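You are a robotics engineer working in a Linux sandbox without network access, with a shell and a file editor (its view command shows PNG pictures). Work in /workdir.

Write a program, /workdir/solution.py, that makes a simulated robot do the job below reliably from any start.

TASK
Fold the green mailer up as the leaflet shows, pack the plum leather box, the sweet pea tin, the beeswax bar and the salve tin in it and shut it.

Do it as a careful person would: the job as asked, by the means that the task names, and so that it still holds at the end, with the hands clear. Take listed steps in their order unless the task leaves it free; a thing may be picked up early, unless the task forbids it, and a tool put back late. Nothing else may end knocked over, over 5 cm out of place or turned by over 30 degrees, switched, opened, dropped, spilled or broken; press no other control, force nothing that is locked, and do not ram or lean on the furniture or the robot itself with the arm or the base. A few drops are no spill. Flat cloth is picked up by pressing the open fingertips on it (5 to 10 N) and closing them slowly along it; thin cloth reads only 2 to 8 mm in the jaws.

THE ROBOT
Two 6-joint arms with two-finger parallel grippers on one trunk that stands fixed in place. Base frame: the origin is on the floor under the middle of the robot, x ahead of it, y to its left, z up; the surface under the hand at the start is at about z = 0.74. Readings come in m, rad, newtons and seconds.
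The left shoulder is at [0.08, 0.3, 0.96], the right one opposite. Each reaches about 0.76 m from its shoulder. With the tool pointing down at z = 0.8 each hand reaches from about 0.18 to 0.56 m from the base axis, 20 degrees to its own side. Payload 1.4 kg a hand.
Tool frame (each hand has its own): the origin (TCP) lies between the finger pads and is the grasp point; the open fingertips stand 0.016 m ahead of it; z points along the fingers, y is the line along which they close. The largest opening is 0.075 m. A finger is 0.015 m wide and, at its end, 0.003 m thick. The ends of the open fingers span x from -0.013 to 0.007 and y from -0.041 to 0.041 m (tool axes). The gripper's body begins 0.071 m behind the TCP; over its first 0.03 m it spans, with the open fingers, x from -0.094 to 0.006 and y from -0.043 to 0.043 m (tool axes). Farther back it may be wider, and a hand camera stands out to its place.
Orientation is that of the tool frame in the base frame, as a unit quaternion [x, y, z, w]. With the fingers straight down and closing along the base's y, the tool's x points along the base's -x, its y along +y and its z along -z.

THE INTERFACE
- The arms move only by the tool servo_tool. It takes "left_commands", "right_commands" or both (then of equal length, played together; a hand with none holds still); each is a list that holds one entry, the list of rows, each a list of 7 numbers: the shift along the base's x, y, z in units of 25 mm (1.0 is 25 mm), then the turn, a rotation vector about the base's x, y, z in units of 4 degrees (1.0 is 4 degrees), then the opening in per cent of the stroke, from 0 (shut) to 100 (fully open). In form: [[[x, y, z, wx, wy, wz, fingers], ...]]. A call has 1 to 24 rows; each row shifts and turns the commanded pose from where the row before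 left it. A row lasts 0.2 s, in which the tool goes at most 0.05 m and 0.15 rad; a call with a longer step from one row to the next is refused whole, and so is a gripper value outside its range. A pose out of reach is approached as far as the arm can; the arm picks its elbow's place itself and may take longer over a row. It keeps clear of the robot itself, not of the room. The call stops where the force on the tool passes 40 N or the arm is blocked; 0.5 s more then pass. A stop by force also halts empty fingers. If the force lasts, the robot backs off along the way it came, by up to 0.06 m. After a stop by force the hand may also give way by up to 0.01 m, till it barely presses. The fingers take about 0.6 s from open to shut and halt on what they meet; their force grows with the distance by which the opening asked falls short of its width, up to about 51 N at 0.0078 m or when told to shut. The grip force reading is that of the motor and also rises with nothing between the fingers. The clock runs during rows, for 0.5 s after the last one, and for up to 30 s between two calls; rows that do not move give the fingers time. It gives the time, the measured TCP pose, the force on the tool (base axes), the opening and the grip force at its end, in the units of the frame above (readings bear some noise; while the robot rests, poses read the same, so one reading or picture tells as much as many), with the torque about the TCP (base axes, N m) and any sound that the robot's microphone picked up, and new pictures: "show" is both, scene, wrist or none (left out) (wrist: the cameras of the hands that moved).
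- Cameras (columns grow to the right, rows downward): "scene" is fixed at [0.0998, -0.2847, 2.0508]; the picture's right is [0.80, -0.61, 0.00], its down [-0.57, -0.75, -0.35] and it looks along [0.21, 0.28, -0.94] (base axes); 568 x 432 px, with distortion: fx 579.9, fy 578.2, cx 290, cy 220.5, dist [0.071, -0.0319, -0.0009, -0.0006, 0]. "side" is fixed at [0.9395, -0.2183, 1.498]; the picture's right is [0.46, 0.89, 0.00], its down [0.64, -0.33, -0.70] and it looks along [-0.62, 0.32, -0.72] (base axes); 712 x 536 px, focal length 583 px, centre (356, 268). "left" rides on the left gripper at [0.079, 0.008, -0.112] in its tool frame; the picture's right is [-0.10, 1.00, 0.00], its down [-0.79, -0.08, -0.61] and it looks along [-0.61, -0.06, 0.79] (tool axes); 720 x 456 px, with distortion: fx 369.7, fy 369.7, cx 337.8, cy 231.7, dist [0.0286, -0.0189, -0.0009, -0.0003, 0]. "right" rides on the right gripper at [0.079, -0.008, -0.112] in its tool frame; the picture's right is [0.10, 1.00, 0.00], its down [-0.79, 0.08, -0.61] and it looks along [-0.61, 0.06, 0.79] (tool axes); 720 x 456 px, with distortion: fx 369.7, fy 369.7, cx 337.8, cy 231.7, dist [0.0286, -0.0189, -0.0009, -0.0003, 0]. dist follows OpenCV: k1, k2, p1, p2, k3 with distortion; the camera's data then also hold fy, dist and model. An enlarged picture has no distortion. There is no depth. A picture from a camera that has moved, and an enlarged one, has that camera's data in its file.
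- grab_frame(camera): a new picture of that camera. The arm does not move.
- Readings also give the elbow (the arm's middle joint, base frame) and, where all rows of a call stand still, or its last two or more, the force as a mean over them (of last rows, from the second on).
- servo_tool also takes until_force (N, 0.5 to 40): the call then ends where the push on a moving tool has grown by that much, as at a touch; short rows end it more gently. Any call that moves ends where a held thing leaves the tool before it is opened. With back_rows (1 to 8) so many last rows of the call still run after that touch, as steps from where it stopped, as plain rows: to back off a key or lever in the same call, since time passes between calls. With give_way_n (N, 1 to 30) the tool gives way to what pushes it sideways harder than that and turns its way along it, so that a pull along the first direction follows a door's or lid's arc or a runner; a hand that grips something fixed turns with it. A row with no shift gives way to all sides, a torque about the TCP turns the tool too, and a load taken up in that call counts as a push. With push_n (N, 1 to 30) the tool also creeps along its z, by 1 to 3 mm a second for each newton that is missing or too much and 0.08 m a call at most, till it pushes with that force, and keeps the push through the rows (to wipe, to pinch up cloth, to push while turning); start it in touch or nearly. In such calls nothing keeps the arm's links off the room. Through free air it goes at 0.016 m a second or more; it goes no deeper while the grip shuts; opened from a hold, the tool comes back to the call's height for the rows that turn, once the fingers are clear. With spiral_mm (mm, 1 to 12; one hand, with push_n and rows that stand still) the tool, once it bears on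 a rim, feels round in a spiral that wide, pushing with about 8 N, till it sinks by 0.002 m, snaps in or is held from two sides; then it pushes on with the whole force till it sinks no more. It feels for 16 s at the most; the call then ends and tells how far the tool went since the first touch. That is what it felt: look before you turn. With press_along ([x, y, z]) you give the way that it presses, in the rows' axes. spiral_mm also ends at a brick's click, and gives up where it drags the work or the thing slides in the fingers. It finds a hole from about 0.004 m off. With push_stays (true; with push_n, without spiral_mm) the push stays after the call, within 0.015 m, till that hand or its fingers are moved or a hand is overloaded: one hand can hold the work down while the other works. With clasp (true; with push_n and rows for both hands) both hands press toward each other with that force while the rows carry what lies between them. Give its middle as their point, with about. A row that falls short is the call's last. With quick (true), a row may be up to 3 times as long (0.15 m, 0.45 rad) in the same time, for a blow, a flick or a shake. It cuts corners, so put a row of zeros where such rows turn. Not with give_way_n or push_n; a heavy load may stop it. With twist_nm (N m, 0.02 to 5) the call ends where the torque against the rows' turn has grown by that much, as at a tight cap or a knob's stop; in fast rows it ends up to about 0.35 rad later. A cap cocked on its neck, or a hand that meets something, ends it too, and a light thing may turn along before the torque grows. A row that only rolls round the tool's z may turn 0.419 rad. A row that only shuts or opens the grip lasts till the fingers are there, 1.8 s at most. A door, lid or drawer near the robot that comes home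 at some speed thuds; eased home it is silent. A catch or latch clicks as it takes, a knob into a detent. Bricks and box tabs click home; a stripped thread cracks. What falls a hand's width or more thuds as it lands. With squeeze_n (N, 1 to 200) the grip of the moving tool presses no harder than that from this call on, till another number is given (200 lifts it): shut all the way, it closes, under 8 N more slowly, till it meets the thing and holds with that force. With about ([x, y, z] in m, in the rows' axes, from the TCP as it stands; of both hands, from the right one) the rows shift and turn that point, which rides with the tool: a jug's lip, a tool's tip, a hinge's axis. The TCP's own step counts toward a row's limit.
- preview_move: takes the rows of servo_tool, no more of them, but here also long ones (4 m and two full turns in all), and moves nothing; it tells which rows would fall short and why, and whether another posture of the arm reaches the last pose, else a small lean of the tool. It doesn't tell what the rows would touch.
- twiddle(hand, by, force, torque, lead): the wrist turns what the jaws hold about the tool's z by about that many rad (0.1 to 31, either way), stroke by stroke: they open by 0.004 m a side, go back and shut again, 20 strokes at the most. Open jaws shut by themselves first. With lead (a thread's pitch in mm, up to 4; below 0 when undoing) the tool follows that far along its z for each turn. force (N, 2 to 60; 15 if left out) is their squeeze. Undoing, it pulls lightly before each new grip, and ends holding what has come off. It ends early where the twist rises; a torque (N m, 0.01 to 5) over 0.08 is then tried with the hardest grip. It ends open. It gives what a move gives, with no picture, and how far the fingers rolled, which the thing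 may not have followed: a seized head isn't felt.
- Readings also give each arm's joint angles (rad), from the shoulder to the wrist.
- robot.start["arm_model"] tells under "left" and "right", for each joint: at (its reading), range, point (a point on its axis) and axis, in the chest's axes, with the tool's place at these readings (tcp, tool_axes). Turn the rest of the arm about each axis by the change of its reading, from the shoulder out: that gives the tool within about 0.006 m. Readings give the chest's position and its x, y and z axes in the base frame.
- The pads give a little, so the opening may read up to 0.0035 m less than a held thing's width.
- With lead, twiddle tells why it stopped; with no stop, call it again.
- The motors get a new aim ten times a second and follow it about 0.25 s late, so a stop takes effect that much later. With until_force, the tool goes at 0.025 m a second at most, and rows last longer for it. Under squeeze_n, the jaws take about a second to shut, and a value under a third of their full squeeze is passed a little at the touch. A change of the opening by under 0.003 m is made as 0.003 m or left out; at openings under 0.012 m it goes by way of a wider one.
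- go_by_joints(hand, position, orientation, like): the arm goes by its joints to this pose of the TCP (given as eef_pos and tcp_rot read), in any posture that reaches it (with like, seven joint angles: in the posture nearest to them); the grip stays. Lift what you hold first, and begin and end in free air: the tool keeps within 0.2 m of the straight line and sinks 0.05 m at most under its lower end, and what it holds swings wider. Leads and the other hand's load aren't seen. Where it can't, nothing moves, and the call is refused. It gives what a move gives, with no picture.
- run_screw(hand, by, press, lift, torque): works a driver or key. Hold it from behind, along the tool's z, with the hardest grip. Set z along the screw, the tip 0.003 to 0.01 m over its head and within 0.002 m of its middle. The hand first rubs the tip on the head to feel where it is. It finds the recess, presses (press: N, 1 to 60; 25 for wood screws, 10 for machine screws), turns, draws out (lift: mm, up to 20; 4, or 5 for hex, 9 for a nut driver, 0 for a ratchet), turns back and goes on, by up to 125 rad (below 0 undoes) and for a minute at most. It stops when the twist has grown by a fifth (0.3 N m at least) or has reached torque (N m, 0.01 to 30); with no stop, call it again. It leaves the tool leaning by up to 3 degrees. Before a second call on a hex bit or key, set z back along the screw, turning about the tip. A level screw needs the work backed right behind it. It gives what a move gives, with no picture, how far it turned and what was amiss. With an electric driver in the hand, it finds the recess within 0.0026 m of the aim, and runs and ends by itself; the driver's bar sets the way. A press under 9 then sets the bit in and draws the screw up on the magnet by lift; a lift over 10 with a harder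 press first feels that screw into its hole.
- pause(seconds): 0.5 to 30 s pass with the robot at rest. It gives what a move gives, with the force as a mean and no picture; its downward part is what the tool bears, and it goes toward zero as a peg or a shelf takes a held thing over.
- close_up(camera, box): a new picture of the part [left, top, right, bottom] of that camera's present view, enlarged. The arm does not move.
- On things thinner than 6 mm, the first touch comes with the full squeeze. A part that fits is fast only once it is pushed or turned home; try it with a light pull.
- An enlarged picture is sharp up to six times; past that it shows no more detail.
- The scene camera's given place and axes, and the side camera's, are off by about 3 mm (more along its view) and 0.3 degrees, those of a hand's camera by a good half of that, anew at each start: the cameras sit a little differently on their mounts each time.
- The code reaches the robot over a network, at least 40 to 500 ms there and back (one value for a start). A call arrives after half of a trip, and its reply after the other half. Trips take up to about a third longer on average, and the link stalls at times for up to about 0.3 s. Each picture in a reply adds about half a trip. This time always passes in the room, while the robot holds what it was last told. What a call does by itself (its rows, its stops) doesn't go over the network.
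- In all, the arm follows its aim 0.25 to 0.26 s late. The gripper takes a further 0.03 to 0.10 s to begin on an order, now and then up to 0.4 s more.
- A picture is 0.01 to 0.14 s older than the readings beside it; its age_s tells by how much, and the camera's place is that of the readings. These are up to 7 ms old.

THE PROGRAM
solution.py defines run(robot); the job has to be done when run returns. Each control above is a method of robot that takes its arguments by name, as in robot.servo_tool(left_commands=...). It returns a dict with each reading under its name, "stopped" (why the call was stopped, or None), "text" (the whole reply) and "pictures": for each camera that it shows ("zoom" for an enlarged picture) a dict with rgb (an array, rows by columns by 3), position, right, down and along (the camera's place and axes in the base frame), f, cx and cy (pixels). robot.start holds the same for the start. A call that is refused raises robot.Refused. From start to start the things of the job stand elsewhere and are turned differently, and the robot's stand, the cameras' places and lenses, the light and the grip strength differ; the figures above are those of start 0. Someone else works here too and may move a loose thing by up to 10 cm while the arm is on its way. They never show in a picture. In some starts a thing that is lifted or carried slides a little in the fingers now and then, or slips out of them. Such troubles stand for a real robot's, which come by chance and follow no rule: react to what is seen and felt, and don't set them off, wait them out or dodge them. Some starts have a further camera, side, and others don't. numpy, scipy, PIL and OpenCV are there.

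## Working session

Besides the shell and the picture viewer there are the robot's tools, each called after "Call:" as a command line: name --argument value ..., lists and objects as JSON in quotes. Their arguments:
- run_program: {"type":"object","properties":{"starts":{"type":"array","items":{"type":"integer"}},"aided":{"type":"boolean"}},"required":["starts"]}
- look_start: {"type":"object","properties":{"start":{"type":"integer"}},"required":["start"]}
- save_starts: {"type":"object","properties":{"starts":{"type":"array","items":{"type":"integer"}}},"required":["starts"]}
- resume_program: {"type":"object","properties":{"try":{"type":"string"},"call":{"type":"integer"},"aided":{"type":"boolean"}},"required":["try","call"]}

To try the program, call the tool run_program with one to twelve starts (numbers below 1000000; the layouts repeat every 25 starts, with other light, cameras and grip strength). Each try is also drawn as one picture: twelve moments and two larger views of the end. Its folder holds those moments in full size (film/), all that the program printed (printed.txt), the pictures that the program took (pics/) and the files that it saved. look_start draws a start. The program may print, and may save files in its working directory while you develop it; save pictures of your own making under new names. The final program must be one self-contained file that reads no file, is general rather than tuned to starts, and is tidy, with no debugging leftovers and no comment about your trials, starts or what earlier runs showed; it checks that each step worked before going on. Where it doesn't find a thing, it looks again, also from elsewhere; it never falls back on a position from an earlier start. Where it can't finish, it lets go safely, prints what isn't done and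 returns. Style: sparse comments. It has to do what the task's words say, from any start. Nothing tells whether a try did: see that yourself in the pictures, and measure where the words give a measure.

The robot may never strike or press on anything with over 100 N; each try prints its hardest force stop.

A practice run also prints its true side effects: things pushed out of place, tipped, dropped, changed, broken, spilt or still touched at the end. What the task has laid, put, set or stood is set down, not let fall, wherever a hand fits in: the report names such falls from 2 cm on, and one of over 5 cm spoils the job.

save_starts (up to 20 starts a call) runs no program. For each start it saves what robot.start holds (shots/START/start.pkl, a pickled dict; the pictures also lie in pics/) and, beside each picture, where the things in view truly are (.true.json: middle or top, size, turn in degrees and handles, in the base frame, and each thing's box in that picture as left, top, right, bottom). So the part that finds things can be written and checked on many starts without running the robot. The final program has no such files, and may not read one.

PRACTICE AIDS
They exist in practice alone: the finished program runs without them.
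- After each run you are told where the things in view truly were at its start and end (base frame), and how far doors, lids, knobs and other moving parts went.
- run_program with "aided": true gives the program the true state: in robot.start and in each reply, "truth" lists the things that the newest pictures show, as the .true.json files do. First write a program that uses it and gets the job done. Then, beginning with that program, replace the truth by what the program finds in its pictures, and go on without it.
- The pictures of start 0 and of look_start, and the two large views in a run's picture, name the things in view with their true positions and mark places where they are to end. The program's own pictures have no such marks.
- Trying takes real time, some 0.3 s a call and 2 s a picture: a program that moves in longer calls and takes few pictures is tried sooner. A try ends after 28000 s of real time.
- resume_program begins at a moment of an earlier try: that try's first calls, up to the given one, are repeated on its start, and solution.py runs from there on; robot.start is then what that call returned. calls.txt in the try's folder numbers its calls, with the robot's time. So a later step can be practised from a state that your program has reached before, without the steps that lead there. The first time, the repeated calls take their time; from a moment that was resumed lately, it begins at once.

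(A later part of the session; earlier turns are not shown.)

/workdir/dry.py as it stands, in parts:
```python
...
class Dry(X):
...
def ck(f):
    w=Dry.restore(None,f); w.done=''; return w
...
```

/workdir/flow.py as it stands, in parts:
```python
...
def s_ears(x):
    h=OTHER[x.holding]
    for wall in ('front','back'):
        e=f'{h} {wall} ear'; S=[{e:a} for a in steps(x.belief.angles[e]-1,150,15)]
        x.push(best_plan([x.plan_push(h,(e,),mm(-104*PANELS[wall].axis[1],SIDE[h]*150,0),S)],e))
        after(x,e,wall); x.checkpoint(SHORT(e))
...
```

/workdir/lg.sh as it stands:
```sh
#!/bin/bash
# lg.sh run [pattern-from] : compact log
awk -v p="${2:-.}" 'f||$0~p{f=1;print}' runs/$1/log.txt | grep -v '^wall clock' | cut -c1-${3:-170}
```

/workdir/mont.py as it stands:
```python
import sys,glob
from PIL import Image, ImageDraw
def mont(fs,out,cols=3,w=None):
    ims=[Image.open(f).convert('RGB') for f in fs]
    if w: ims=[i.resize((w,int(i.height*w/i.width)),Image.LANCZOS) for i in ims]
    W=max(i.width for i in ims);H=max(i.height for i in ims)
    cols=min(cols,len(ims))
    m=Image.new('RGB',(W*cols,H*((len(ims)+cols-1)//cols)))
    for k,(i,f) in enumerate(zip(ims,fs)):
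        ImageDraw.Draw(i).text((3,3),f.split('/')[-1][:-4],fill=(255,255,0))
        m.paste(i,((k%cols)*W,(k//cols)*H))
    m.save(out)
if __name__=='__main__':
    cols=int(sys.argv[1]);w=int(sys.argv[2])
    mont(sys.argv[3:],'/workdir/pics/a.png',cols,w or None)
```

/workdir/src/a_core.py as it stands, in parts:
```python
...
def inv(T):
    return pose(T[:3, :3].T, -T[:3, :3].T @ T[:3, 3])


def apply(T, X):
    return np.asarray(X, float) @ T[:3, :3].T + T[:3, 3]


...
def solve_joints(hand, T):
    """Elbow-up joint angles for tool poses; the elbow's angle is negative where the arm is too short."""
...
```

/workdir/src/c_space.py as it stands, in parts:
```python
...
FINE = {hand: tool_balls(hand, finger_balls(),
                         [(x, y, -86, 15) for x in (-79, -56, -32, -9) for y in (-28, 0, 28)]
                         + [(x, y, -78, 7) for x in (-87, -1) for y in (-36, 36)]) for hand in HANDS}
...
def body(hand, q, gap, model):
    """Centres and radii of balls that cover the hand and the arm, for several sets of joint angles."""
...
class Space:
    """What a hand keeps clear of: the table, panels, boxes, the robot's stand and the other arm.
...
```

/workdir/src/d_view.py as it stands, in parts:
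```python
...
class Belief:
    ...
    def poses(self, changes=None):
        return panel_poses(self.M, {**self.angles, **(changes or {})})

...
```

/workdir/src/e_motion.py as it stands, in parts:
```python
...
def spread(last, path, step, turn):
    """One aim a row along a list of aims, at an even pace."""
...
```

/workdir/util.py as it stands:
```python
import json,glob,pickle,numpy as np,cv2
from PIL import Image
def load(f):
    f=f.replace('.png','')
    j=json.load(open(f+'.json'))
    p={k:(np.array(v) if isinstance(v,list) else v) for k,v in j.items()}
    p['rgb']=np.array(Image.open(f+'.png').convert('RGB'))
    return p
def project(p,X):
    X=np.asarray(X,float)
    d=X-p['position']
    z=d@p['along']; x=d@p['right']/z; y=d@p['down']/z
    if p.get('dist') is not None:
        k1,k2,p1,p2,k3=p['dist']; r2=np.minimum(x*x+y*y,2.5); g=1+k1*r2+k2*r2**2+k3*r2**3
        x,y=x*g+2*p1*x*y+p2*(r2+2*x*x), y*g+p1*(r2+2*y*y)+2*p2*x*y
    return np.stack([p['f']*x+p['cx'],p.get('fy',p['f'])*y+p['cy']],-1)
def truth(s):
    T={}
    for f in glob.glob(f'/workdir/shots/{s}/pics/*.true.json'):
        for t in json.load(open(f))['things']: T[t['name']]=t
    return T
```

Call:
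run_program --starts '[2,16,22,5]' --aided true

```text
start 2: the program ran to its end; ended at 262 s after 170 calls; force stops 0; side effects: gift box right roll is still touched; picture: runs/028_start2/film.png
truly, at the start (base frame, m): green mailer middle [0.376, 0.053, 0.741], turned -93.0 degrees; plum leather box middle [0.579, -0.196, 0.749], turned 85.0 degrees; green mailer inside top [0.38, 0.053, 0.743], turned -93.0 degrees; sweet pea tin middle [0.381, 0.348, 0.748], turned 174.0 degrees; beeswax bar middle [0.437, 0.411, 0.748], turned 12.0 degrees; salve tin middle [0.448, -0.283, 0.749], turned 20.0 degrees; green mailer right outer wall middle [0.369, -0.089, 0.741], turned to 0.0 degrees (shut 90.0, open 0.0); green mailer right front ear middle [0.27, -0.076, 0.741], turned to -0.0 degrees (shut 90.0, open 0.0); green mailer right wall top middle [0.367, -0.126, 0.741], turned to 0.0 degrees (shut 90.0, open 0.0); green mailer right inner wall middle [0.365, -0.163, 0.741], turned to 0.0 degrees (shut 90.0, open 0.0); green mailer right back ear middle [0.468, -0.087, 0.741], turned to 0.0 degrees (shut 90.0, open 0.0); green mailer front wall middle [0.276, 0.058, 0.741], turned to 0.0 degrees (shut 90.0, open 0.0); green mailer left front ear middle [0.284, 0.193, 0.741], turned to -0.0 degrees (shut 90.0, open 0.0); green mailer left outer wall middle [0.384, 0.196, 0.741], turned to 0.0 degrees (shut 90.0, open 0.0); green mailer left wall top middle [0.386, 0.233, 0.741], turned to 0.0 degrees (shut 90.0, open 0.0); green mailer back wall middle [0.477, 0.048, 0.741], turned to -0.0 degrees (shut 90.0, open 0.0)
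truly, at the end (base frame, m): green mailer middle [0.371, 0.05, 0.741], turned -93.0 degrees; plum leather box middle [0.579, -0.196, 0.749], turned 85.0 degrees; green mailer inside top [0.375, 0.05, 0.743], turned -93.0 degrees; sweet pea tin middle [0.381, 0.348, 0.748], turned 174.0 degrees; beeswax bar middle [0.437, 0.411, 0.748], turned 12.0 degrees; salve tin middle [0.448, -0.283, 0.749], turned 20.0 degrees; green mailer right wall top middle [0.365, -0.054, 0.81], turned to 84.3 degrees (shut 90.0, open 0.0); green mailer right inner wall middle [0.367, -0.017, 0.812], turned to 1.5 degrees (shut 90.0, open 0.0); green mailer right outer wall middle [0.365, -0.058, 0.776], turned to 90.4 degrees (shut 90.0, open 0.0); green mailer right front ear middle [0.325, -0.052, 0.777], turned to 90.2 degrees (shut 90.0, open 0.0); green mailer left front ear middle [0.309, 0.189, 0.774], turned to 0.0 degrees (shut 90.0, open 0.0); green mailer front wall middle [0.301, 0.054, 0.775], turned to 84.4 degrees (shut 90.0, open 0.0); green mailer right back ear middle [0.453, -0.09, 0.764], turned to -1.5 degrees (shut 90.0, open 0.0); green mailer left outer wall middle [0.379, 0.192, 0.741], turned to -0.0 degrees (shut 90.0, open 0.0); green mailer left wall top middle [0.381, 0.23, 0.742], turned to 1.0 degrees (shut 90.0, open 0.0); green mailer back wall middle [0.462, 0.045, 0.765], turned to 44.1 degrees (shut 90.0, open 0.0)
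truly, parts that move: green mailer right outer wall turns from 90 (shut) to 0 (open) degrees: 0 at the start, 0 to 90.4 on the way, 90.4 at the end; green mailer right front ear turns from 90 (shut) to 0 (open) degrees: -0 at the start, -0 to 154.5 on the way, 90.2 at the end; green mailer right wall top turns from 90 (shut) to 0 (open) degrees: 0 at the start, 0 to 85 on the way, 84.3 at the end; green mailer right inner wall turns from 90 (shut) to 0 (open) degrees: 0 at the start, -0.1 to 14 on the way, 1.5 at the end; green mailer right back ear turns from 90 (shut) to 0 (open) degrees: 0 at the start, -3.8 to 0 on the way, -1.5 at the end; green mailer front wall turns from 90 (shut) to 0 (open) degrees: 0 at the start, 0 to 91 on the way, 84.4 at the end; green mailer left front ear turns from 90 (shut) to 0 (open) degrees: -0 at the start, -0 to -0 on the way, 0 at the end; green mailer left outer wall turns from 90 (shut) to 0 (open) degrees: 0 at the start, -7 to 0.1 on the way, -0 at the end

start 16: the program ran to its end; ended at 89 s after 57 calls; force stops 0; side effects: gift box left side is still touched; gift box left inner is still touched; picture: runs/028_start16/film.png
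truly, at the start (base frame, m): green mailer middle [0.422, 0.034, 0.741], turned -95.0 degrees; plum leather box middle [0.501, -0.251, 0.749], turned 174.0 degrees; green mailer inside top [0.426, 0.033, 0.743], turned -95.0 degrees; sweet pea tin middle [0.384, 0.361, 0.748], turned 96.0 degrees; beeswax bar middle [0.592, 0.256, 0.748], turned 4.0 degrees; salve tin middle [0.313, -0.167, 0.749], turned -135.0 degrees; green mailer right front ear middle [0.312, -0.092, 0.741], turned to -0.0 degrees (shut 90.0, open 0.0); green mailer right outer wall middle [0.41, -0.108, 0.741], turned to 0.0 degrees (shut 90.0, open 0.0); green mailer right wall top middle [0.407, -0.146, 0.741], turned to 0.0 degrees (shut 90.0, open 0.0); green mailer right inner wall middle [0.404, -0.182, 0.741], turned to 0.0 degrees (shut 90.0, open 0.0); green mailer front wall middle [0.322, 0.042, 0.741], turned to 0.0 degrees (shut 90.0, open 0.0); green mailer left front ear middle [0.335, 0.176, 0.741], turned to -0.0 degrees (shut 90.0, open 0.0); green mailer left outer wall middle [0.434, 0.176, 0.741], turned to 0.0 degrees (shut 90.0, open 0.0); green mailer right back ear middle [0.51, -0.109, 0.741], turned to 0.0 degrees (shut 90.0, open 0.0); green mailer left wall top middle [0.437, 0.213, 0.741], turned to 0.0 degrees (shut 90.0, open 0.0); green mailer left inner wall middle [0.44, 0.25, 0.741], turned to 0.0 degrees (shut 90.0, open 0.0)
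truly, at the end (base frame, m): green mailer middle [0.419, 0.035, 0.742], turned -95.0 degrees; plum leather box middle [0.501, -0.251, 0.749], turned 174.0 degrees; green mailer inside top [0.423, 0.035, 0.743], turned -95.0 degrees; sweet pea tin middle [0.384, 0.361, 0.748], turned 96.0 degrees; beeswax bar middle [0.592, 0.256, 0.748], turned 4.0 degrees; salve tin middle [0.312, -0.167, 0.749], turned -136.0 degrees; green mailer left wall top middle [0.435, 0.214, 0.741], turned to 0.1 degrees (shut 90.0, open 0.0); green mailer left inner wall middle [0.438, 0.251, 0.741], turned to -0.1 degrees (shut 90.0, open 0.0); green mailer left outer wall middle [0.432, 0.177, 0.741], turned to -0.0 degrees (shut 90.0, open 0.0); green mailer right lid wing middle [0.603, -0.104, 0.779], turned to -1.6 degrees (shut 90.0, open 0.0); green mailer right back ear middle [0.502, -0.106, 0.76], turned to 18.1 degrees (shut 90.0, open 0.0); green mailer left front ear middle [0.332, 0.178, 0.742], turned to 0.0 degrees (shut 90.0, open 0.0); green mailer left back ear middle [0.528, 0.161, 0.751], turned to 0.0 degrees (shut 90.0, open 0.0); green mailer lid middle [0.612, 0.018, 0.779], turned to -2.0 degrees (shut 90.0, open 0.0); green mailer back wall middle [0.518, 0.026, 0.752], turned to 17.4 degrees (shut 90.0, open 0.0); green mailer right outer wall middle [0.407, -0.107, 0.742], turned to -0.0 degrees (shut 90.0, open 0.0)
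truly, parts that move: green mailer right front ear turns from 90 (shut) to 0 (open) degrees: -0 at the start, -0 to -0 on the way, 0 at the end; green mailer right outer wall turns from 90 (shut) to 0 (open) degrees: 0 at the start, -0.1 to 0 on the way, -0 at the end; green mailer right wall top turns from 90 (shut) to 0 (open) degrees: 0 at the start, 0 to 0.1 on the way, 0.1 at the end; green mailer right inner wall turns from 90 (shut) to 0 (open) degrees: 0 at the start, 0 to 0 on the way, 0 at the end; green mailer front wall turns from 90 (shut) to 0 (open) degrees: 0 at the start, 0 to 0.5 on the way, 0.5 at the end; green mailer left front ear turns from 90 (shut) to 0 (open) degrees: -0 at the start, -0 to -0 on the way, 0 at the end; green mailer left outer wall turns from 90 (shut) to 0 (open) degrees: 0 at the start, 0 to 0.1 on the way, -0 at the end; green mailer right back ear turns from 90 (shut) to 0 (open) degrees: 0 at the start, 0 to 45.9 on the way, 18.1 at the end

start 22: the program ran to its end; ended at 103 s after 55 calls; force stops 0; side effects: gift box left side is still touched; gift box left inner is still touched; picture: runs/028_start22/film.png
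truly, at the start (base frame, m): green mailer middle [0.38, -0.007, 0.741], turned -89.0 degrees; plum leather box middle [0.399, -0.413, 0.749], turned -32.0 degrees; green mailer inside top [0.384, -0.007, 0.743], turned -89.0 degrees; sweet pea tin middle [0.583, 0.227, 0.748], turned -30.0 degrees; beeswax bar middle [0.361, 0.309, 0.748], turned 30.0 degrees; salve tin middle [0.517, -0.389, 0.749], turned -178.0 degrees; green mailer left front ear middle [0.278, 0.126, 0.741], turned to -0.0 degrees (shut 90.0, open 0.0); green mailer right inner wall middle [0.385, -0.224, 0.741], turned to 0.0 degrees (shut 90.0, open 0.0); green mailer right wall top middle [0.384, -0.187, 0.741], turned to 0.0 degrees (shut 90.0, open 0.0); green mailer left outer wall middle [0.377, 0.135, 0.741], turned to 0.0 degrees (shut 90.0, open 0.0); green mailer right outer wall middle [0.383, -0.15, 0.741], turned to 0.0 degrees (shut 90.0, open 0.0); green mailer right front ear middle [0.284, -0.144, 0.741], turned to -0.0 degrees (shut 90.0, open 0.0); green mailer left wall top middle [0.376, 0.173, 0.741], turned to 0.0 degrees (shut 90.0, open 0.0); green mailer left inner wall middle [0.375, 0.21, 0.741], turned to 0.0 degrees (shut 90.0, open 0.0); green mailer front wall middle [0.28, -0.009, 0.741], turned to 0.0 degrees (shut 90.0, open 0.0); green mailer right back ear middle [0.482, -0.14, 0.741], turned to 0.0 degrees (shut 90.0, open 0.0)
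truly, at the end (base frame, m): green mailer middle [0.377, -0.01, 0.742], turned -88.0 degrees; plum leather box middle [0.399, -0.413, 0.749], turned -32.0 degrees; green mailer inside top [0.381, -0.01, 0.743], turned -88.0 degrees; sweet pea tin middle [0.583, 0.227, 0.748], turned -30.0 degrees; beeswax bar middle [0.361, 0.309, 0.748], turned 30.0 degrees; salve tin middle [0.517, -0.389, 0.749], turned -178.0 degrees; green mailer left wall top middle [0.37, 0.17, 0.741], turned to 0.2 degrees (shut 90.0, open 0.0); green mailer left inner wall middle [0.369, 0.206, 0.741], turned to -0.2 degrees (shut 90.0, open 0.0); green mailer left outer wall middle [0.372, 0.132, 0.741], turned to -0.0 degrees (shut 90.0, open 0.0); green mailer left front ear middle [0.273, 0.121, 0.742], turned to 1.1 degrees (shut 90.0, open 0.0); green mailer right lid wing middle [0.572, -0.126, 0.79], turned to 0.9 degrees (shut 90.0, open 0.0); green mailer right back ear middle [0.479, -0.141, 0.753], turned to -0.3 degrees (shut 90.0, open 0.0); green mailer left back ear middle [0.465, 0.127, 0.762], turned to 18.2 degrees (shut 90.0, open 0.0); green mailer lid middle [0.567, -0.003, 0.789], turned to -0.7 degrees (shut 90.0, open 0.0); green mailer right outer wall middle [0.382, -0.153, 0.742], turned to 0.2 degrees (shut 90.0, open 0.0); green mailer back wall middle [0.475, -0.007, 0.754], turned to 21.5 degrees (shut 90.0, open 0.0)
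truly, parts that move: green mailer left front ear turns from 90 (shut) to 0 (open) degrees: -0 at the start, -0 to 1.1 on the way, 1.1 at the end; green mailer right inner wall turns from 90 (shut) to 0 (open) degrees: 0 at the start, 0 to 0 on the way, -0 at the end; green mailer right wall top turns from 90 (shut) to 0 (open) degrees: 0 at the start, 0 to 0.1 on the way, 0.1 at the end; green mailer left outer wall turns from 90 (shut) to 0 (open) degrees: 0 at the start, 0 to 0 on the way, -0 at the end; green mailer right outer wall turns from 90 (shut) to 0 (open) degrees: 0 at the start, 0 to 0.2 on the way, 0.2 at the end; green mailer right front ear turns from 90 (shut) to 0 (open) degrees: -0 at the start, -0 to 1 on the way, 1 at the end; green mailer left wall top turns from 90 (shut) to 0 (open) degrees: 0 at the start, 0 to 0.2 on the way, 0.2 at the end; green mailer left inner wall turns from 90 (shut) to 0 (open) degrees: 0 at the start, -0.2 to 0 on the way, -0.2 at the end

start 5: the program ran to its end; ended at 216 s after 156 calls; force stops 0; side effects: gift box left inner is still touched; picture: runs/028_start5/film.png
truly, at the start (base frame, m): green mailer middle [0.435, -0.029, 0.741], turned -87.0 degrees; plum leather box middle [0.317, -0.266, 0.749], turned 168.0 degrees; green mailer inside top [0.439, -0.029, 0.743], turned -87.0 degrees; sweet pea tin middle [0.622, 0.295, 0.748], turned -74.0 degrees; beeswax bar middle [0.33, 0.32, 0.748], turned 165.0 degrees; salve tin middle [0.59, -0.34, 0.749], turned -118.0 degrees; green mailer right front ear middle [0.343, -0.169, 0.741], turned to -0.0 degrees (shut 90.0, open 0.0); green mailer right wall top middle [0.444, -0.209, 0.741], turned to 0.0 degrees (shut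 90.0, open 0.0); green mailer right outer wall middle [0.442, -0.172, 0.741], turned to 0.0 degrees (shut 90.0, open 0.0); green mailer right inner wall middle [0.446, -0.246, 0.741], turned to 0.0 degrees (shut 90.0, open 0.0); green mailer left front ear middle [0.329, 0.1, 0.741], turned to -0.0 degrees (shut 90.0, open 0.0); green mailer left outer wall middle [0.427, 0.113, 0.741], turned to 0.0 degrees (shut 90.0, open 0.0); green mailer left wall top middle [0.425, 0.15, 0.741], turned to 0.0 degrees (shut 90.0, open 0.0); green mailer front wall middle [0.335, -0.035, 0.741], turned to 0.0 degrees (shut 90.0, open 0.0); green mailer right back ear middle [0.541, -0.159, 0.741], turned to 0.0 degrees (shut 90.0, open 0.0); green mailer left inner wall middle [0.423, 0.187, 0.741], turned to 0.0 degrees (shut 90.0, open 0.0)
truly, at the end (base frame, m): green mailer middle [0.432, -0.026, 0.741], turned -83.0 degrees; plum leather box middle [0.317, -0.266, 0.749], turned 168.0 degrees; green mailer inside top [0.436, -0.025, 0.743], turned -83.0 degrees; sweet pea tin middle [0.622, 0.295, 0.748], turned -74.0 degrees; beeswax bar middle [0.33, 0.32, 0.748], turned 165.0 degrees; salve tin middle [0.59, -0.34, 0.749], turned -118.0 degrees; green mailer left inner wall middle [0.424, 0.035, 0.813], turned to 50.7 degrees (shut 90.0, open 0.0); green mailer left wall top middle [0.42, 0.071, 0.812], turned to 34.2 degrees (shut 90.0, open 0.0); green mailer left outer wall middle [0.419, 0.077, 0.775], turned to 97.5 degrees (shut 90.0, open 0.0); green mailer left back ear middle [0.481, 0.07, 0.782], turned to 123.2 degrees (shut 90.0, open 0.0); green mailer left front ear middle [0.371, 0.06, 0.781], turned to 113.6 degrees (shut 90.0, open 0.0); green mailer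 right front ear middle [0.374, -0.169, 0.773], turned to 1.1 degrees (shut 90.0, open 0.0); green mailer front wall middle [0.356, -0.035, 0.774], turned to 72.4 degrees (shut 90.0, open 0.0); green mailer back wall middle [0.515, -0.015, 0.771], turned to 60.9 degrees (shut 90.0, open 0.0); green mailer left lid wing middle [0.547, 0.113, 0.859], turned to 1.4 degrees (shut 90.0, open 0.0); green mailer lid middle [0.562, -0.009, 0.858], turned to 0.1 degrees (shut 90.0, open 0.0)
truly, parts that move: green mailer right front ear turns from 90 (shut) to 0 (open) degrees: -0 at the start, -0 to 1.3 on the way, 1.1 at the end; green mailer right wall top turns from 90 (shut) to 0 (open) degrees: 0 at the start, 0 to 0.1 on the way, 0 at the end; green mailer right outer wall turns from 90 (shut) to 0 (open) degrees: 0 at the start, 0 to 1 on the way, 0 at the end; green mailer right inner wall turns from 90 (shut) to 0 (open) degrees: 0 at the start, -0.1 to 0 on the way, -0.1 at the end; green mailer left front ear turns from 90 (shut) to 0 (open) degrees: -0 at the start, -0 to 158.7 on the way, 113.6 at the end; green mailer left outer wall turns from 90 (shut) to 0 (open) degrees: 0 at the start, -4.2 to 97.5 on the way, 97.5 at the end; green mailer left wall top turns from 90 (shut) to 0 (open) degrees: 0 at the start, 0 to 54.6 on the way, 34.2 at the end; green mailer front wall turns from 90 (shut) to 0 (open) degrees: 0 at the start, 0 to 90.8 on the way, 72.4 at the end
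```

```bash
cd /workdir; for s in 16 22; do echo == $s; ./lg.sh 028_start$s 'CHECKPOINT backhoist' | head -18; done; echo == 2;  ./lg.sh 028_start2 'CHECKPOINT backhoist' | head -16; echo == 5;  ./lg.sh 028_start5 'CHECKPOINT backhoist' | head -16
```

```text
== 16
CHECKPOINT backhoist 43 t=59.8 21:10:56 cpu 5
   steer left 100.25241664319661
   plan right 23 0 20.1 [-22. 194.  18.]
44 70s l [-26, 192, 30] e[-1, 0, -3] F[-5, 0, 0] g71 r [208, -142, 48] e[-8, -1, -5] F[-7, 1, 2] g0  
45 71s l [-24, 192, 30] e[1, 0, -3] F[-2, 0, 0] g71 r [213, -142, 53] e[-2, -1, 0] F[-6, 0, 2] g0  
46 72s l [-26, 193, 10] e[-1, 1, -2] F[-1, 0, 2] g70  
47 75s l [-27, 191, 5] e[-2, -1, 2] F[0, 1, 23] g70  
   LOOK [110, 0] 48 75s dM [1.7, -0.3] 0.3  Rbe:18 Rwing:-1 back:18(24) lid:-1
49 77s r [200, -114, 40] e[0, -2, -1] F[8, 0, -4] g0  
50 82s r [-26, -78, 71] e[-3, -3, -9] F[7, 1, -2] g0  
51 83s r [-24, -77, 70] e[-1, -2, -10] F[5, 1, -3] g0  
   MID 52 83s dM [1.7, -0.3] 0.3  Rbe:18 Rwing:-2(-0) back:13(24) lid:-2(0)
      force right [-0.8 -0.4  0.4] ff [-1.3 -0.  -1.5]
53 88s r [133, -105, 103] e[0, 0, 3] F[1, -1, 3] g0  
   LOOK [839, 781] 57 88s dM [1.2, -0.5] 0.1  Rbe:18 Rwing:-2(-0) back:17 lid:-2
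CHECKPOINT back 57 t=87.5 21:12:37 cpu 9
END 21:12:37 cpu 9
== 22
CHECKPOINT backhoist 42 t=70.3 21:11:25 cpu 5
   plan left 57 0 20.1 [ -22. -194.   18.]
   plan right 27 0 20.1 [-22. 194.  18.]
43 80s l [-27, 193, 31] e[-2, 1, -2] F[-6, 0, 1] g70 r [239, -132, 52] e[-2, -1, -8] F[-8, 1, 3] g0  
44 82s l [-27, 193, 10] e[-2, 1, -2] F[0, 0, 2] g70  
45 85s l [-29, 192, 6] e[-4, 0, 3] F[-3, 2, 24] g70  
   LOOK [35, 13] 46 85s dM [-2.1, -0.9] -0.1  Lbe:18 back:26 front:1?
47 88s r [199, -114, 39] e[0, -2, -3] F[8, -1, -6] g0  
48 94s r [-8, -82, 91] e[14, -7, 11] F[6, 1, -2] g0  
49 96s r [-27, -77, 72] e[-4, -2, -7] F[5, 0, -1] g0  
   MID 50 96s dM [-2.1, -0.9] -0.1  Lbe:18 Lfe:1 Rfe:1 Rwing:2(-0) back:26 front:1
      force right [ 0.  -0.4  0.5] ff [-1.3 -0.  -1.5]
51 100s r [128, -124, 115] e[-4, -1, -5] F[6, -3, -4] g0  
   LOOK [921, 810] 55 100s dM [-2.0, -0.1] -0.1  Lbe:18 Lfe:1 Rfe:1? Rwing:1 back:22 front:1? lid:-1
CHECKPOINT back 55 t=99.8 21:13:16 cpu 8
END 21:13:16 cpu 8
== 2
CHECKPOINT backhoist 43 t=64.6 21:11:08 cpu 5
   plan left 38 1 20.1 [ -22. -194.   18.]
   steer right 63.98252135715421
44 75s l [238, 132, 45] e[-5, 2, -12] F[-10, -2, 3] g0 r [-26, -192, 30] e[-1, 0, -3] F[-5, -2, 1] g70  
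45 76s l [243, 133, 51] e[0, 2, -7] F[-6, -2, 3] g0 r [-24, -191, 31] e[0, 1, -2] F[-4, -2, 0] g70  
46 78s r [-26, -192, 9] e[-1, 0, -3] F[0, -1, 2] g70  
47 81s r [-26, -190, 4] e[-1, 1, 1] F[-1, -1, 23] g70  
   LOOK [60, 47] 48 81s dM [-0.0, -3.4] 0.0  Lbe:16 back:25
49 84s l [200, 114, 37] e[-1, 2, -3] F[6, 2, -4] g0  
50 90s l [14, 93, 114] e[35, 19, 33] F[2, 1, 2] g0  
51 91s l [-20, 81, 79] e[2, 5, -1] F[7, 3, 1] g0  
   MID 52 91s dM [-2.1, -2.5] 0.0  Lbe:0(17) Lwing:1 Rbe:-2(0) Rfe:1 back:25 lid:9(-0)
      force left [-2.1 -1.9 -2.3] ff [-1.3  0.  -1.5]
53 96s l [131, 117, 118] e[-1, 1, -2] F[7, 2, -3] g0  
   LOOK [830, 758] 57 96s dM [-1.7, -2.3] -0.6  Lbe:8 Lwing:2(-0) Rbe:-1 Rfe:1 back:66 lid:1
CHECKPOINT back 57 t=95.6 21:13:06 cpu 9
== 5
CHECKPOINT backhoist 43 t=60.8 21:10:50 cpu 5
   plan left 29 0 20.2 [ -22. -194.   18.]
   plan right 55 0 20.2 [-22. 194.  18.]
44 70s l [203, 165, 54] e[0, 1, -6] F[-10, -2, 4] g0 r [-27, -193, 31] e[-2, -1, -2] F[-6, 0, 0] g70  
45 71s r [-27, -193, 10] e[-2, -1, -2] F[-2, 0, 2] g70  
46 74s r [-24, -191, 5] e[1, 1, 2] F[-1, 1, 23] g70  
   LOOK [112, 100] 47 74s dM [1.5, 1.0] -0.1  Lbe:15 back:24?
48 77s l [203, 113, 38] e[2, 1, -1] F[-12, 2, 4] g0  
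49 82s l [-2, 82, 96] e[20, 7, 16] F[9, -1, 0] g0  
50 84s l [-17, 81, 78] e[5, 6, -1] F[10, 2, 0] g0  
   MID 51 84s dM [-0.5, 1.1] 0.9  Lbe:0(16) Lwing:1 Rbe:-2(-0) Rfe:1 back:24 lid:8(-0)
      force left [-2.8 -2.1 -2.6] ff [-1.3  0.  -1.5]
52 87s l [137, 98, 128] e[1, -1, 2] F[7, -1, -2] g0  
   LOOK [868, 802] 56 87s dM [1.9, 0.5] 0.2  Lbe:9 Lwing:2(-0) Rbe:-1 Rfe:1 back:64 lid:1
CHECKPOINT back 56 t=87.3 21:12:31 cpu 9
   hoist left front 55 3 (1, 48)
```

```bash
cd /workdir; ./lg.sh 028_start5 'CHECKPOINT grip' 150 | sed -e 's/Rfe:1?* //; s/Lwing:[-0-9?()]* //; s/Rbe:-1?* //'| tail -n +1 | head -80
```

```text
CHECKPOINT grip 97 t=143.3 21:16:40 cpu 13
98 151s l [-65, 165, 46] e[4, 0, 1] F[0, 0, 3] g0  
   LOOK [113, 96] 99 151s dM [2.2, 0.4] 0.2  Lbe:8 Lfe:18 Linner:1 Ltop:1 back:62?(63) front:90 lid:1?
100 153s l [-56, 150, 38] e[1, 1, -1] F[-2, 1, 4] g0  
101 156s l [-43, 68, 38] e[-3, -1, -1] F[-4, 2, 2] g0  
   MID 102 156s dM [2.2, 0.4] 0.2  Lbe:8 Lfe:159(18) Linner:1 Ltop:1 back:58(63) front:90 lid:1?
      force left [-0.3 -0.9 -0.1] ff [-1.3 -0.8 -0. ]
103 158s l [-32, 144, 54] e[0, -1, 1] F[2, 0, -3] g0  
   LOOK [804, 398] 107 158s dM [2.4, 0.5] 0.2  Lbe:8 Lfe:83 Linner:1 Ltop:1 back:58?(63) front:91 lid:1?
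CHECKPOINT Lfe 107 t=157.8 21:18:11 cpu 15
108 165s l [96, 162, 42] e[0, 1, -5] F[-9, -2, 1] g0  
   LOOK [144, 84] 109 165s dM [2.4, 0.5] 0.2  Lbe:8 Lfe:83 Linner:1 Ltop:1 back:58?(63) front:91 lid:1?
110 167s l [83, 151, 32] e[0, 0, -3] F[7, 2, -3] g0  
111 170s l [65, 67, 50] e[5, 0, 3] F[-4, 3, 2] g0  
   MID 112 170s dM [2.4, 0.5] 0.2  Lbe:141(8) Lfe:83 Linner:1 Ltop:1 back:50(63) front:91
      force left [ 0.2 -0.3 -0.3] ff [ 1.2 -0.8 -0.6]
113 172s l [38, 145, 61] e[-6, 2, -6] F[0, -1, -4] g0  
   LOOK [847, 749] 117 172s dM [2.6, 0.7] 0.3  Lbe:73 Lfe:83 Linner:1 Ltop:1 back:50? front:91
CHECKPOINT Lbe 117 t=172.0 21:19:43 cpu 17
   across left 0 0.0 (((-0.016), 0), 1, (0, 0, 0.0))
118 177s l [16, 231, 36] e[0, 1, -1] F[-6, 2, 0] g60  
   LOOK [82, 76] 119 177s dM [2.6, 0.7] 0.3  Lbe:73 Lfe:83 Linner:1 Ltop:1 back:50? front:91
120 178s l [15, 230, 9] e[-1, 1, -2] F[1, 1, 2] g60  
121 180s l [16, 230, 2] e[0, 1, 0] F[1, 1, 7] g60  
122 181s l [14, 218, 2] e[-1, -1, 0] F[-7, 6, 3] g61  
   miss [-1.5 -0.6 -0.4]
123 186s l [15, 144, 114] e[1, 0, 0] F[-7, 4, 0] g60  
   MID 124 186s dM [2.6, 0.7] 0.3  Lbe:73 Lfe:87(84) Linner:13(0) Louter:40(0) Ltop:26(0) back:50? front:90
      force left [ 0.  -2.  -1.1] ff [ 0.  -1.7 -0.5]
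125 187s l [16, 158, 144] e[1, 1, 0] F[-1, 0, -2] g60  
   LOOK [852, 788] 129 187s dM [2.3, 1.1] 0.5  Lbe:73 Lfe:83 Linner:0(2) Louter:12 Ltop:9(4) back:50? front:91
CHECKPOINT leftflap 129 t=187.2 21:21:20 cpu 18
   across left 0 0.0 (((-0.016), 0), 1, (0, 0, 0.0))
130 191s l [15, 281, 51] e[-1, 3, -3] F[6, 0, -1] g52  
   LOOK [91, 84] 131 191s dM [2.3, 1.2] 0.5  Lbe:73? Lfe:83? Linner:0(2) Louter:12 Ltop:9(5) back:50 front:91
132 193s l [16, 280, 25] e[0, 2, -2] F[0, 0, 0] g52  
133 194s l [17, 280, 18] e[1, 2, -1] F[0, 0, 3] g52  
134 196s l [14, 258, 44] e[-1, 3, 1] F[0, 5, -2] g52  
   MID 135 196s dM [2.3, 1.2] 0.5  Lbe:73 Lfe:83 Linner:8(2) Louter:15(14) Ltop:19(5) back:50 front:91
      force left [ 0.  -2.5 -2.1] ff [-0.  -2.  -0.6]
136 198s l [14, 220, 84] e[-2, 0, 1] F[-2, 2, -1] g52  
   MID 137 198s dM [2.3, 1.2] 0.5  Lbe:73 Lfe:86(84) Linner:12(2) Louter:32(14) Ltop:26(5) back:50? front:90
      force left [ 0.4 -1.8 -1.4] ff [-0.  -1.6 -0.5]
138 200s l [15, 171, 107] e[-1, -1, 0] F[-8, 3, 1] g52  
   MID 139 200s dM [2.3, 1.2] 0.5  Lbe:73 Lfe:88(84) Linner:9(2) Louter:60(14) Ltop:23(5) back:50? front:91
      force left [ 0.4 -1.2 -1. ] ff [-0.  -1.2 -0.4]
140 202s l [15, 112, 108] e[-1, -7, 0] F[-5, 4, 1] g52  
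   MID 141 202s dM [2.3, 1.2] 0.5  Lbe:95(73) Lfe:90(84) Linner:8(2) Louter:90(14) Ltop:22(5) back:50? front:91
      force left [ 0.5 -1.9  0.2] ff [-0.  -3.  -1.4]
142 204s l [17, 90, 83] e[1, -5, 2] F[-4, 3, 5] g52  
   MID 143 204s dM [2.3, 1.2] 0.5  Lbe:106(73) Lfe:90(84) Linner:14(2) Louter:90(14) Ltop:55(5) back:55(49) front:91
      force left [ 0.2 -0.1 -3.7] ff [-0.  -0.9 -3.2]
144 206s l [17, 84, 78] e[1, -4, 31] F[-6, 5, 14] g44  
   MID 145 206s dM [2.3, 1.2] 0.5  Lbe:108(73) Lfe:109(84) Linner:26(2) Louter:91(14) Ltop:49(5) back:56(49) front:91
      force left [  0.7  -2.5 -17.9] ff [ 0.   0.  -2.7]
146 207s l [17, 74, 77] e[1, -24, 54] F[-6, 4, 19] g22  
   MID 147 207s dM [2.2, 0.2] 0.5  Lbe:109(73) Lfe:110(84) Linner:33(2) Louter:91(14) Ltop:46(5) back:57(49) front:91
      force left [  1.3   0.1 -22.8] ff [ 0.   0.  -0.7]
148 210s l [18, 71, 78] e[2, -32, 54] F[2, -5, 16] g0  
149 211s r [-67, -65, 39] e[-3, -2, -2] F[-3, 1, -1] g2  
150 212s r [-69, -65, 39] e[-4, -3, -2] F[-1, -1, -1] g26  
151 214s r [-67, -74, 83] e[-3, 0, -1] F[-1, 1, -3] g26  
152 215s l [19, 62, 74] e[2, -40, 50] F[-4, -3, 26] g0  
   LOOK [681, 458] 156 215s dM [2.5, 0.9] -0.3  Lbe:123(73) Lfe:114(84) Linner:51(90) Louter:98(93) Ltop:34(90) back:61 front:72
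CHECKPOINT leftside 156 t=215.1 21:24:18 cpu 20
END 21:24:18 cpu 20
```

View /workdir/runs/028_start5/film.png

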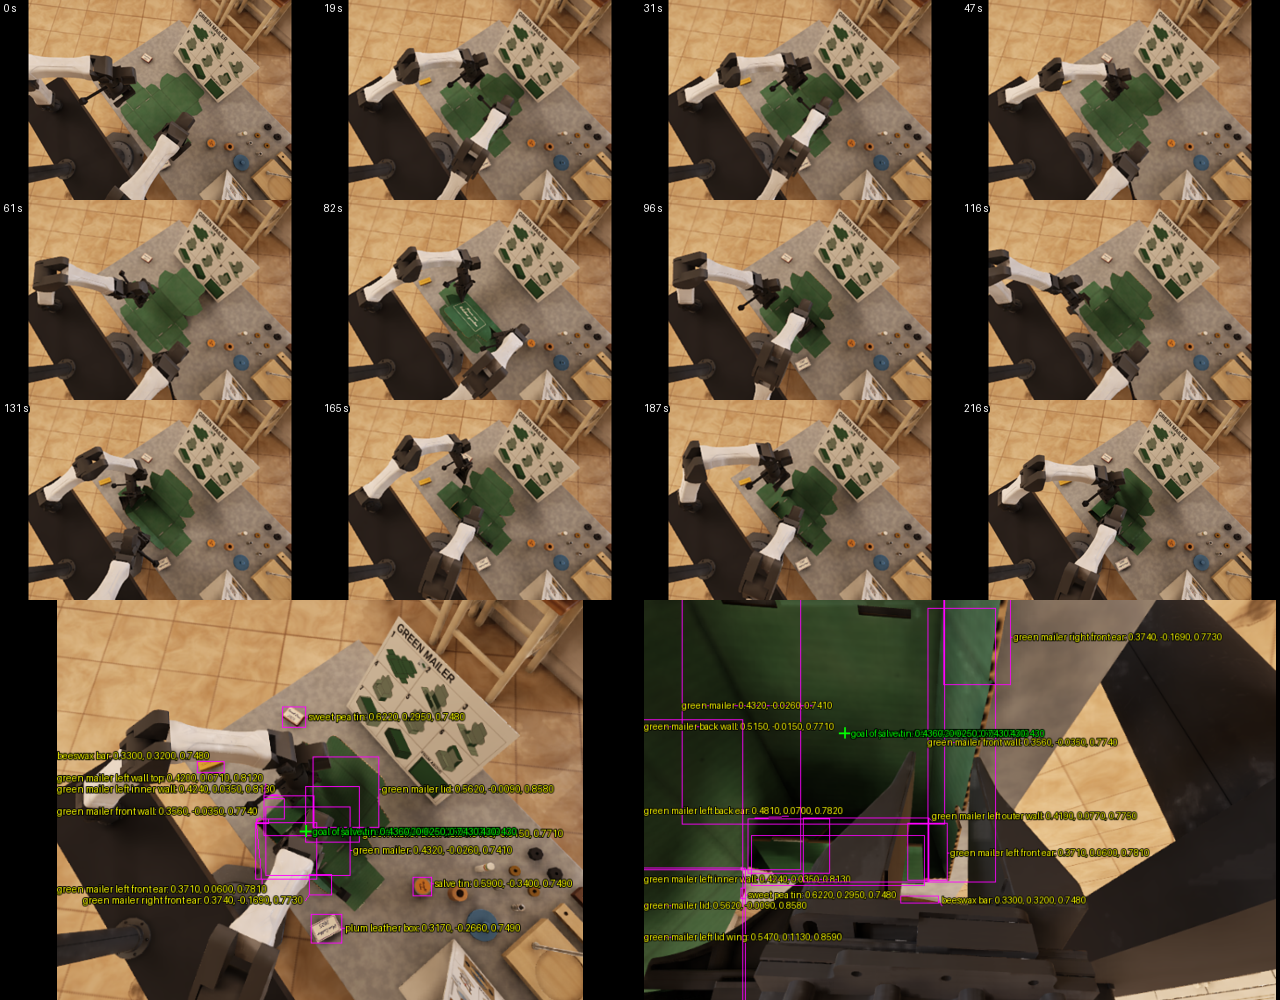

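```bash
cd /workdir
cat > t9.py <<'E'
from dry import *
w=ck('028_start5/ck_grip.pkl')
om=Dry.move
def mv(s,paths,step=.025,turn=.11,**k):
    for h,p in paths.items():
        l,at=spread(s.arms[h].aim,p,.01,.05); A=[at(t) for t in np.linspace(0,1,int(l)+2)]
        X,r=body(h,solve_joints(h,np.array([a.T for a in A])),A[-1].gap,FINE)
        P={n:T for n,T in s.belief.poses().items() if n in('back','lid','tuck','left wing')}
        room=Space(P).room(X.reshape(-1,3)+[0,0,0],np.full(X.shape[0]*X.shape[1],.1)).reshape(X.shape[:2]); room=np.where(np.abs(room-(X[...,2]-.74))<1e-9,1,room)-r
        i,j=np.unravel_index(room.argmin(),room.shape); print(h,len(A),'min room',round(room.min()*1000),'at',i,'ball',j,'of',len(r),(apply(inv(s.M),X[i,j])*1000).round())
    om(s,paths,step,turn,**k)
Dry.move=mv
s_ears(w)
E
python3 t9.py; ./lg.sh 028_start2 'CHECKPOINT grip' 150 | grep -v force | sed -e 's/Lfe:1?* //; s/Lwing:[-0-9?()]* //; s/Lbe:[0-9?()]* //' | head -60
```

```text
left 51 min room 35 at 1 ball 83 of 106 [ 84. 174.  96.]
left 4 min room 948 at 0 ball 100 of 106 [-109.  302.  382.]
left 14 min room 19 at 13 ball 94 of 106 [ 81. 199. 129.]
left 12 min room 25 at 1 ball 94 of 106 [ 83. 208. 129.]
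left 49 min room 18 at 45 ball 39 of 106 [119. 175. 106.]
left 4 min room -3 at 0 ball 59 of 106 [128. 157. 117.]
left 17 min room 11 at 5 ball 58 of 106 [117. 170. 127.]
left 12 min room 17 at 9 ball 58 of 106 [104. 160. 135.]
CHECKPOINT grip 99 t=164.1 21:17:40 cpu 12
100 173s r [-61, -162, 56] e[6, 0, 4] F[0, 0, 3] g0  
   LOOK [123, 114] 101 173s dM [-2.2, -3.6] -0.8  Linner:1? Ltop:1 Rbe:-1 Rfe:20 back:63?(65) front:91 lid:1?
102 175s r [-58, -151, 38] e[-3, -2, -1] F[-2, -2, 2] g0  
103 178s r [-43, -70, 40] e[-4, -2, 1] F[2, -1, -1] g0  
   MID 104 178s dM [-2.2, -3.6] -0.8  Linner:1? Ltop:1 Rbe:-1 Rfe:154(20) back:62(65) front:91 lid:1?
105 181s r [-33, -145, 54] e[0, -1, 0] F[2, 1, -4] g0  
   LOOK [890, 541] 109 181s dM [-1.3, -2.6] -0.6  Linner:1? Ltop:1 Rbe:-1 Rfe:82 back:62?(65) front:91 lid:1?
CHECKPOINT Rfe 109 t=181.1 21:19:27 cpu 14
110 188s r [97, -128, 43] e[-1, -3, 1] F[-9, -1, 3] g0  
   LOOK [135, 105] 111 188s dM [-1.3, -2.7] 0.4  Linner:1? Ltop:1 Rbe:-4(-2) Rfe:82? back:43(65) front:91 lid:1?
112 190s r [88, -151, 31] e[-2, -1, -1] F[8, 0, -3] g0  
113 193s r [64, -68, 48] e[4, 0, 1] F[-5, -2, 2] g0  
   MID 114 193s dM [-1.3, -2.7] 0.4  Linner:1? Ltop:1 Rbe:-2 Rfe:82 back:44(65) front:91 lid:-0(2)
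115 197s r [52, -143, 69] e[-2, -2, 3] F[1, 0, -1] g0  
   LOOK [850, 426] 119 197s dM [-1.0, -2.8] 0.4  Linner:1? Ltop:1 Rbe:-2(47) Rfe:82 back:44?(58) front:91 lid:-0?(2)
CHECKPOINT Rbe 119 t=196.6 21:21:08 cpu 17
   across right 0 0.0 (((-0.016), 0), -1, (0, 0, 0.0))
120 204s r [-17, -231, 38] e[-1, -1, 0] F[4, 2, -1] g60  
   LOOK [102, 97] 121 204s dM [-1.0, -2.8] 0.4  Linner:1? Ltop:1 Rbe:-2(47) Rfe:82 back:44?(58) front:91 lid:-0?(2)
122 206s r [-18, -230, 11] e[-2, -1, 0] F[1, 0, 1] g60  
123 208s r [-18, -230, 1] e[-2, -1, -1] F[1, 0, 4] g60  
124 210s r [-15, -220, 1] e[1, -1, -1] F[-4, -5, 2] g60  
   miss [ 0.7 -1.2 -1.3]
125 211s r [-15, -219, 16] e[0, 0, 0] F[-2, -3, -2] g60  
   MID 126 211s dM [-1.0, -2.8] 0.4  Linner:1? Ltop:1 Rbe:-2(47) Rfe:82 Rinner:2(0) Router:4(0) Rtop:2(0) back:44?(58) front:91 lid
127 213s r [-15, -216, 32] e[0, 0, -1] F[-2, -4, -3] g60  
   MID 128 213s dM [-1.0, -2.8] 0.4  Linner:1? Ltop:1 Rbe:-2(47) Rfe:82 Rinner:6(0) Router:8(0) Rtop:6(0) back:44?(58) front:91 lid
129 215s r [-15, -209, 52] e[1, 1, -2] F[-1, -3, -3] g60  
   MID 130 215s dM [-1.0, -2.8] 0.4  Linner:1? Ltop:1 Rbe:-2(47) Rfe:82 Rinner:10(0) Router:11(0) Rtop:11(0) back:44?(58) front:91 
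131 217s r [-14, -200, 68] e[1, 1, -3] F[0, -2, -3] g60  
   MID 132 217s dM [0.0, -2.8] 0.4  Linner:1? Ltop:1 Rbe:-2(47) Rfe:83 Rinner:13(0) Router:16(0) Rtop:14(0) back:44?(58) front:90 l
133 220s r [-14, -187, 83] e[1, 1, -2] F[-1, -3, -2] g60  
   MID 134 220s dM [0.0, -2.8] 0.4  Linner:1? Ltop:1 Rbe:-2(47) Rfe:84(82) Rinner:14(0) Router:21(0) Rtop:19(0) back:44?(58) front:
135 222s r [-15, -170, 98] e[0, 0, -3] F[-4, -4, -1] g60  
   MID 136 222s dM [0.0, -2.8] 0.4  Linner:1? Ltop:1 Rbe:-2(47) Rfe:85(82) Rinner:14(0) Router:27(0) Rtop:27(0) back:44?(58) front:
137 224s r [-15, -147, 114] e[0, -1, 1] F[-3, -5, 1] g60  
   MID 138 224s dM [0.0, -2.8] 0.4  Linner:1? Ltop:1 Rbe:-2(47) Rfe:87(82) Rinner:14(0) Router:39(0) Rtop:27(0) back:44?(58) front:
139 226s r [-17, -163, 143] e[-1, -3, 0] F[0, 1, -2] g60  
   LOOK [979, 507] 143 226s dM [-0.2, -3.1] 0.2  Linner:1 Ltop:1 Rbe:-2?(46) Rfe:83 Rinner:0(3) Router:12(14) Rtop:10(3) back:44?(5
CHECKPOINT rightflap 143 t=226.2 21:24:18 cpu 19
   across right 0 0.0 (((-0.016), 0), -1, (0, 0, 0.0))
144 231s r [-16, -281, 54] e[0, -4, 1] F[4, 0, -1] g53  
   LOOK [103, 65] 145 231s dM [-0.2, -3.1] 0.2  Linner:1 Ltop:1 Rbe:-2?(46) Rfe:83? Rinner:0(4) Router:12 Rtop:10(4) back:44(58) fr
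146 234s r [-16, -281, 25] e[0, -3, -1] F[0, 0, 2] g53  
147 235s r [-16, -281, 18] e[0, -3, -1] F[1, 1, 3] g53  
148 237s r [-16, -258, 44] e[0, -3, 1] F[0, -4, -2] g52  
   MID 149 237s dM [-0.2, -3.1] 0.2  Linner:1 Ltop:1 Rbe:-2(46) Rfe:83 Rinner:7(4) Router:14 Rtop:21(4) back:44(58) front:91 lid:-0
150 240s r [-17, -221, 84] e[-1, -1, 1] F[0, -2, -2] g53  
   MID 151 240s dM [-0.2, -3.1] 0.2  Linner:1? Ltop:1 Rbe:-2(46) Rfe:86(82) Rinner:12(4) Router:32(13) Rtop:28(4) back:44?(58) fron
152 242s r [-17, -172, 108] e[-1, 0, 1] F[-4, -4, 1] g53  
   MID 153 242s dM [-0.2, -3.1] 0.2  Linner:1? Ltop:1 Rbe:-2(46) Rfe:88(82) Rinner:10(4) Router:57(13) Rtop:27(4) back:44?(58) fron
154 245s r [-17, -114, 109] e[-1, 5, 0] F[-5, -5, 1] g53  
   MID 155 245s dM [-0.2, -3.1] 0.2  Linner:1? Ltop:1 Rbe:-2(46) Rfe:90(82) Rinner:7(4) Router:90(13) Rtop:22(4) back:44?(58) front
156 247s r [-16, -89, 82] e[0, 6, 1] F[-1, -1, 3] g53  
   MID 157 247s dM [-0.2, -3.1] 0.2  Linner:1? Ltop:1 Rbe:-2(46) Rfe:90(82) Rinner:13(4) Router:90(13) Rtop:56(4) back:44(58) fron
158 249s r [-16, -85, 72] e[0, 4, 24] F[-3, -5, 14] g43  
   MID 159 249s dM [-0.2, -3.1] 0.2  Linner:1? Ltop:1 Rbe:-2(46) Rfe:90(82) Rinner:9(4) Router:90(13) Rtop:72(4) back:44(58) front
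160 252s r [-15, -95, 67] e[1, 5, 43] F[-2, -5, 22] g21  
   MID 161 252s dM [-0.2, -3.1] 0.2  Linner:1? Ltop:1 Rbe:-2(46) Rfe:91(82) Rinner:6(4) Router:90(13) Rtop:83(4) back:44(58) front
```

```bash
cd /workdir; ls runs/028_start22/film runs/028_start22/pics | grep png | tail -22 | tr '\n' ' '; python3 mont.py 3 568 runs/028_start22/film/{08,09,10}* runs/028_start22/pics/05[5-9]*png runs/028_start22/pics/06[0-4]*png
```

```text
007_left.png 008_right.png 010_left.png 011_right.png 017_left.png 024_zoom.png 026_zoom.png 027_zoom.png 028_left.png 029_right.png 034_left.png 044_zoom.png 050_zoom.png 052_zoom.png 053_left.png 054_right.png 059_right.png 065_zoom.png 068_zoom.png 069_zoom.png 070_left.png 071_right.png Traceback (most recent call last):
  File "/workdir/mont.py", line 15, in <module>
    mont(sys.argv[3:],'/workdir/pics/a.png',cols,w or None)
    ~~~~^^^^^^^^^^^^^^^^^^^^^^^^^^^^^^^^^^^^^^^^^^^^^^^^^^^
  File "/workdir/mont.py", line 4, in mont
    ims=[Image.open(f).convert('RGB') for f in fs]
         ~~~~~~~~~~^^^
    fp = builtins.open(filename, "rb")
FileNotFoundError: [Errno 2] No such file or directory: 'runs/028_start22/pics/06[0-4]*png'
```

View /workdir/pics/a.png

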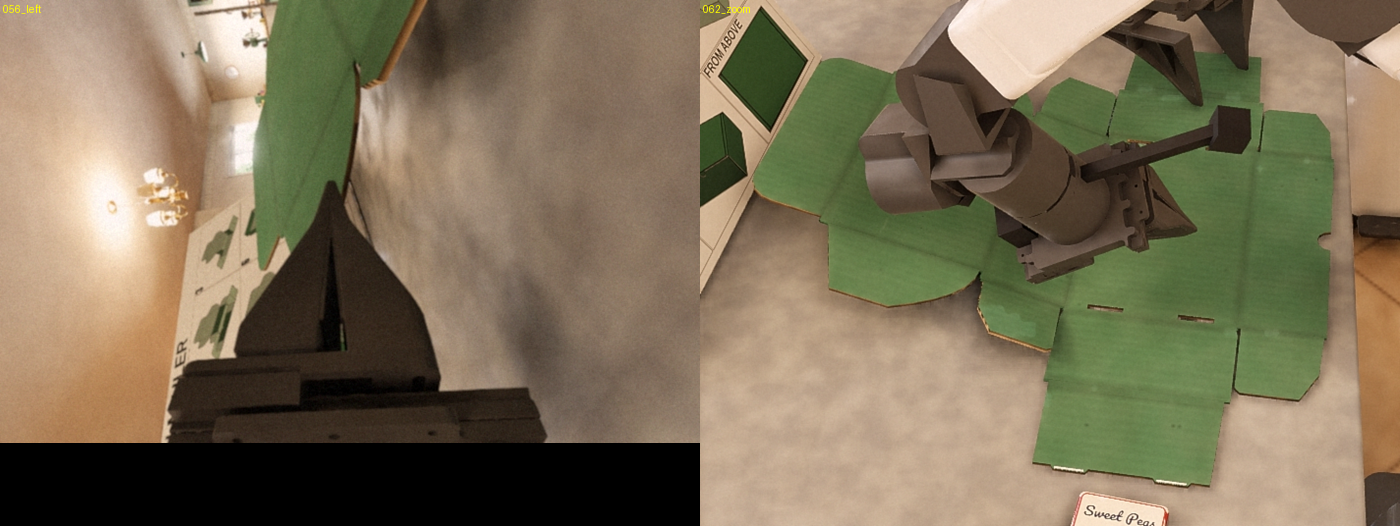

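```bash
cd /workdir; ls runs/028_start22/film | tr '\n' ' '; python3 mont.py 3 500 runs/028_start22/film/{09,10}* runs/028_start22/pics/059_right.png runs/028_start22/pics/065_zoom.png
```

```text
00_0s.png 01_11s.png 02_16s.png 03_29s.png 04_35s.png 05_47s.png 06_52s.png 07_66s.png 08_71s.png 09_88s.png 10_94s.png 11_103s.png 
```

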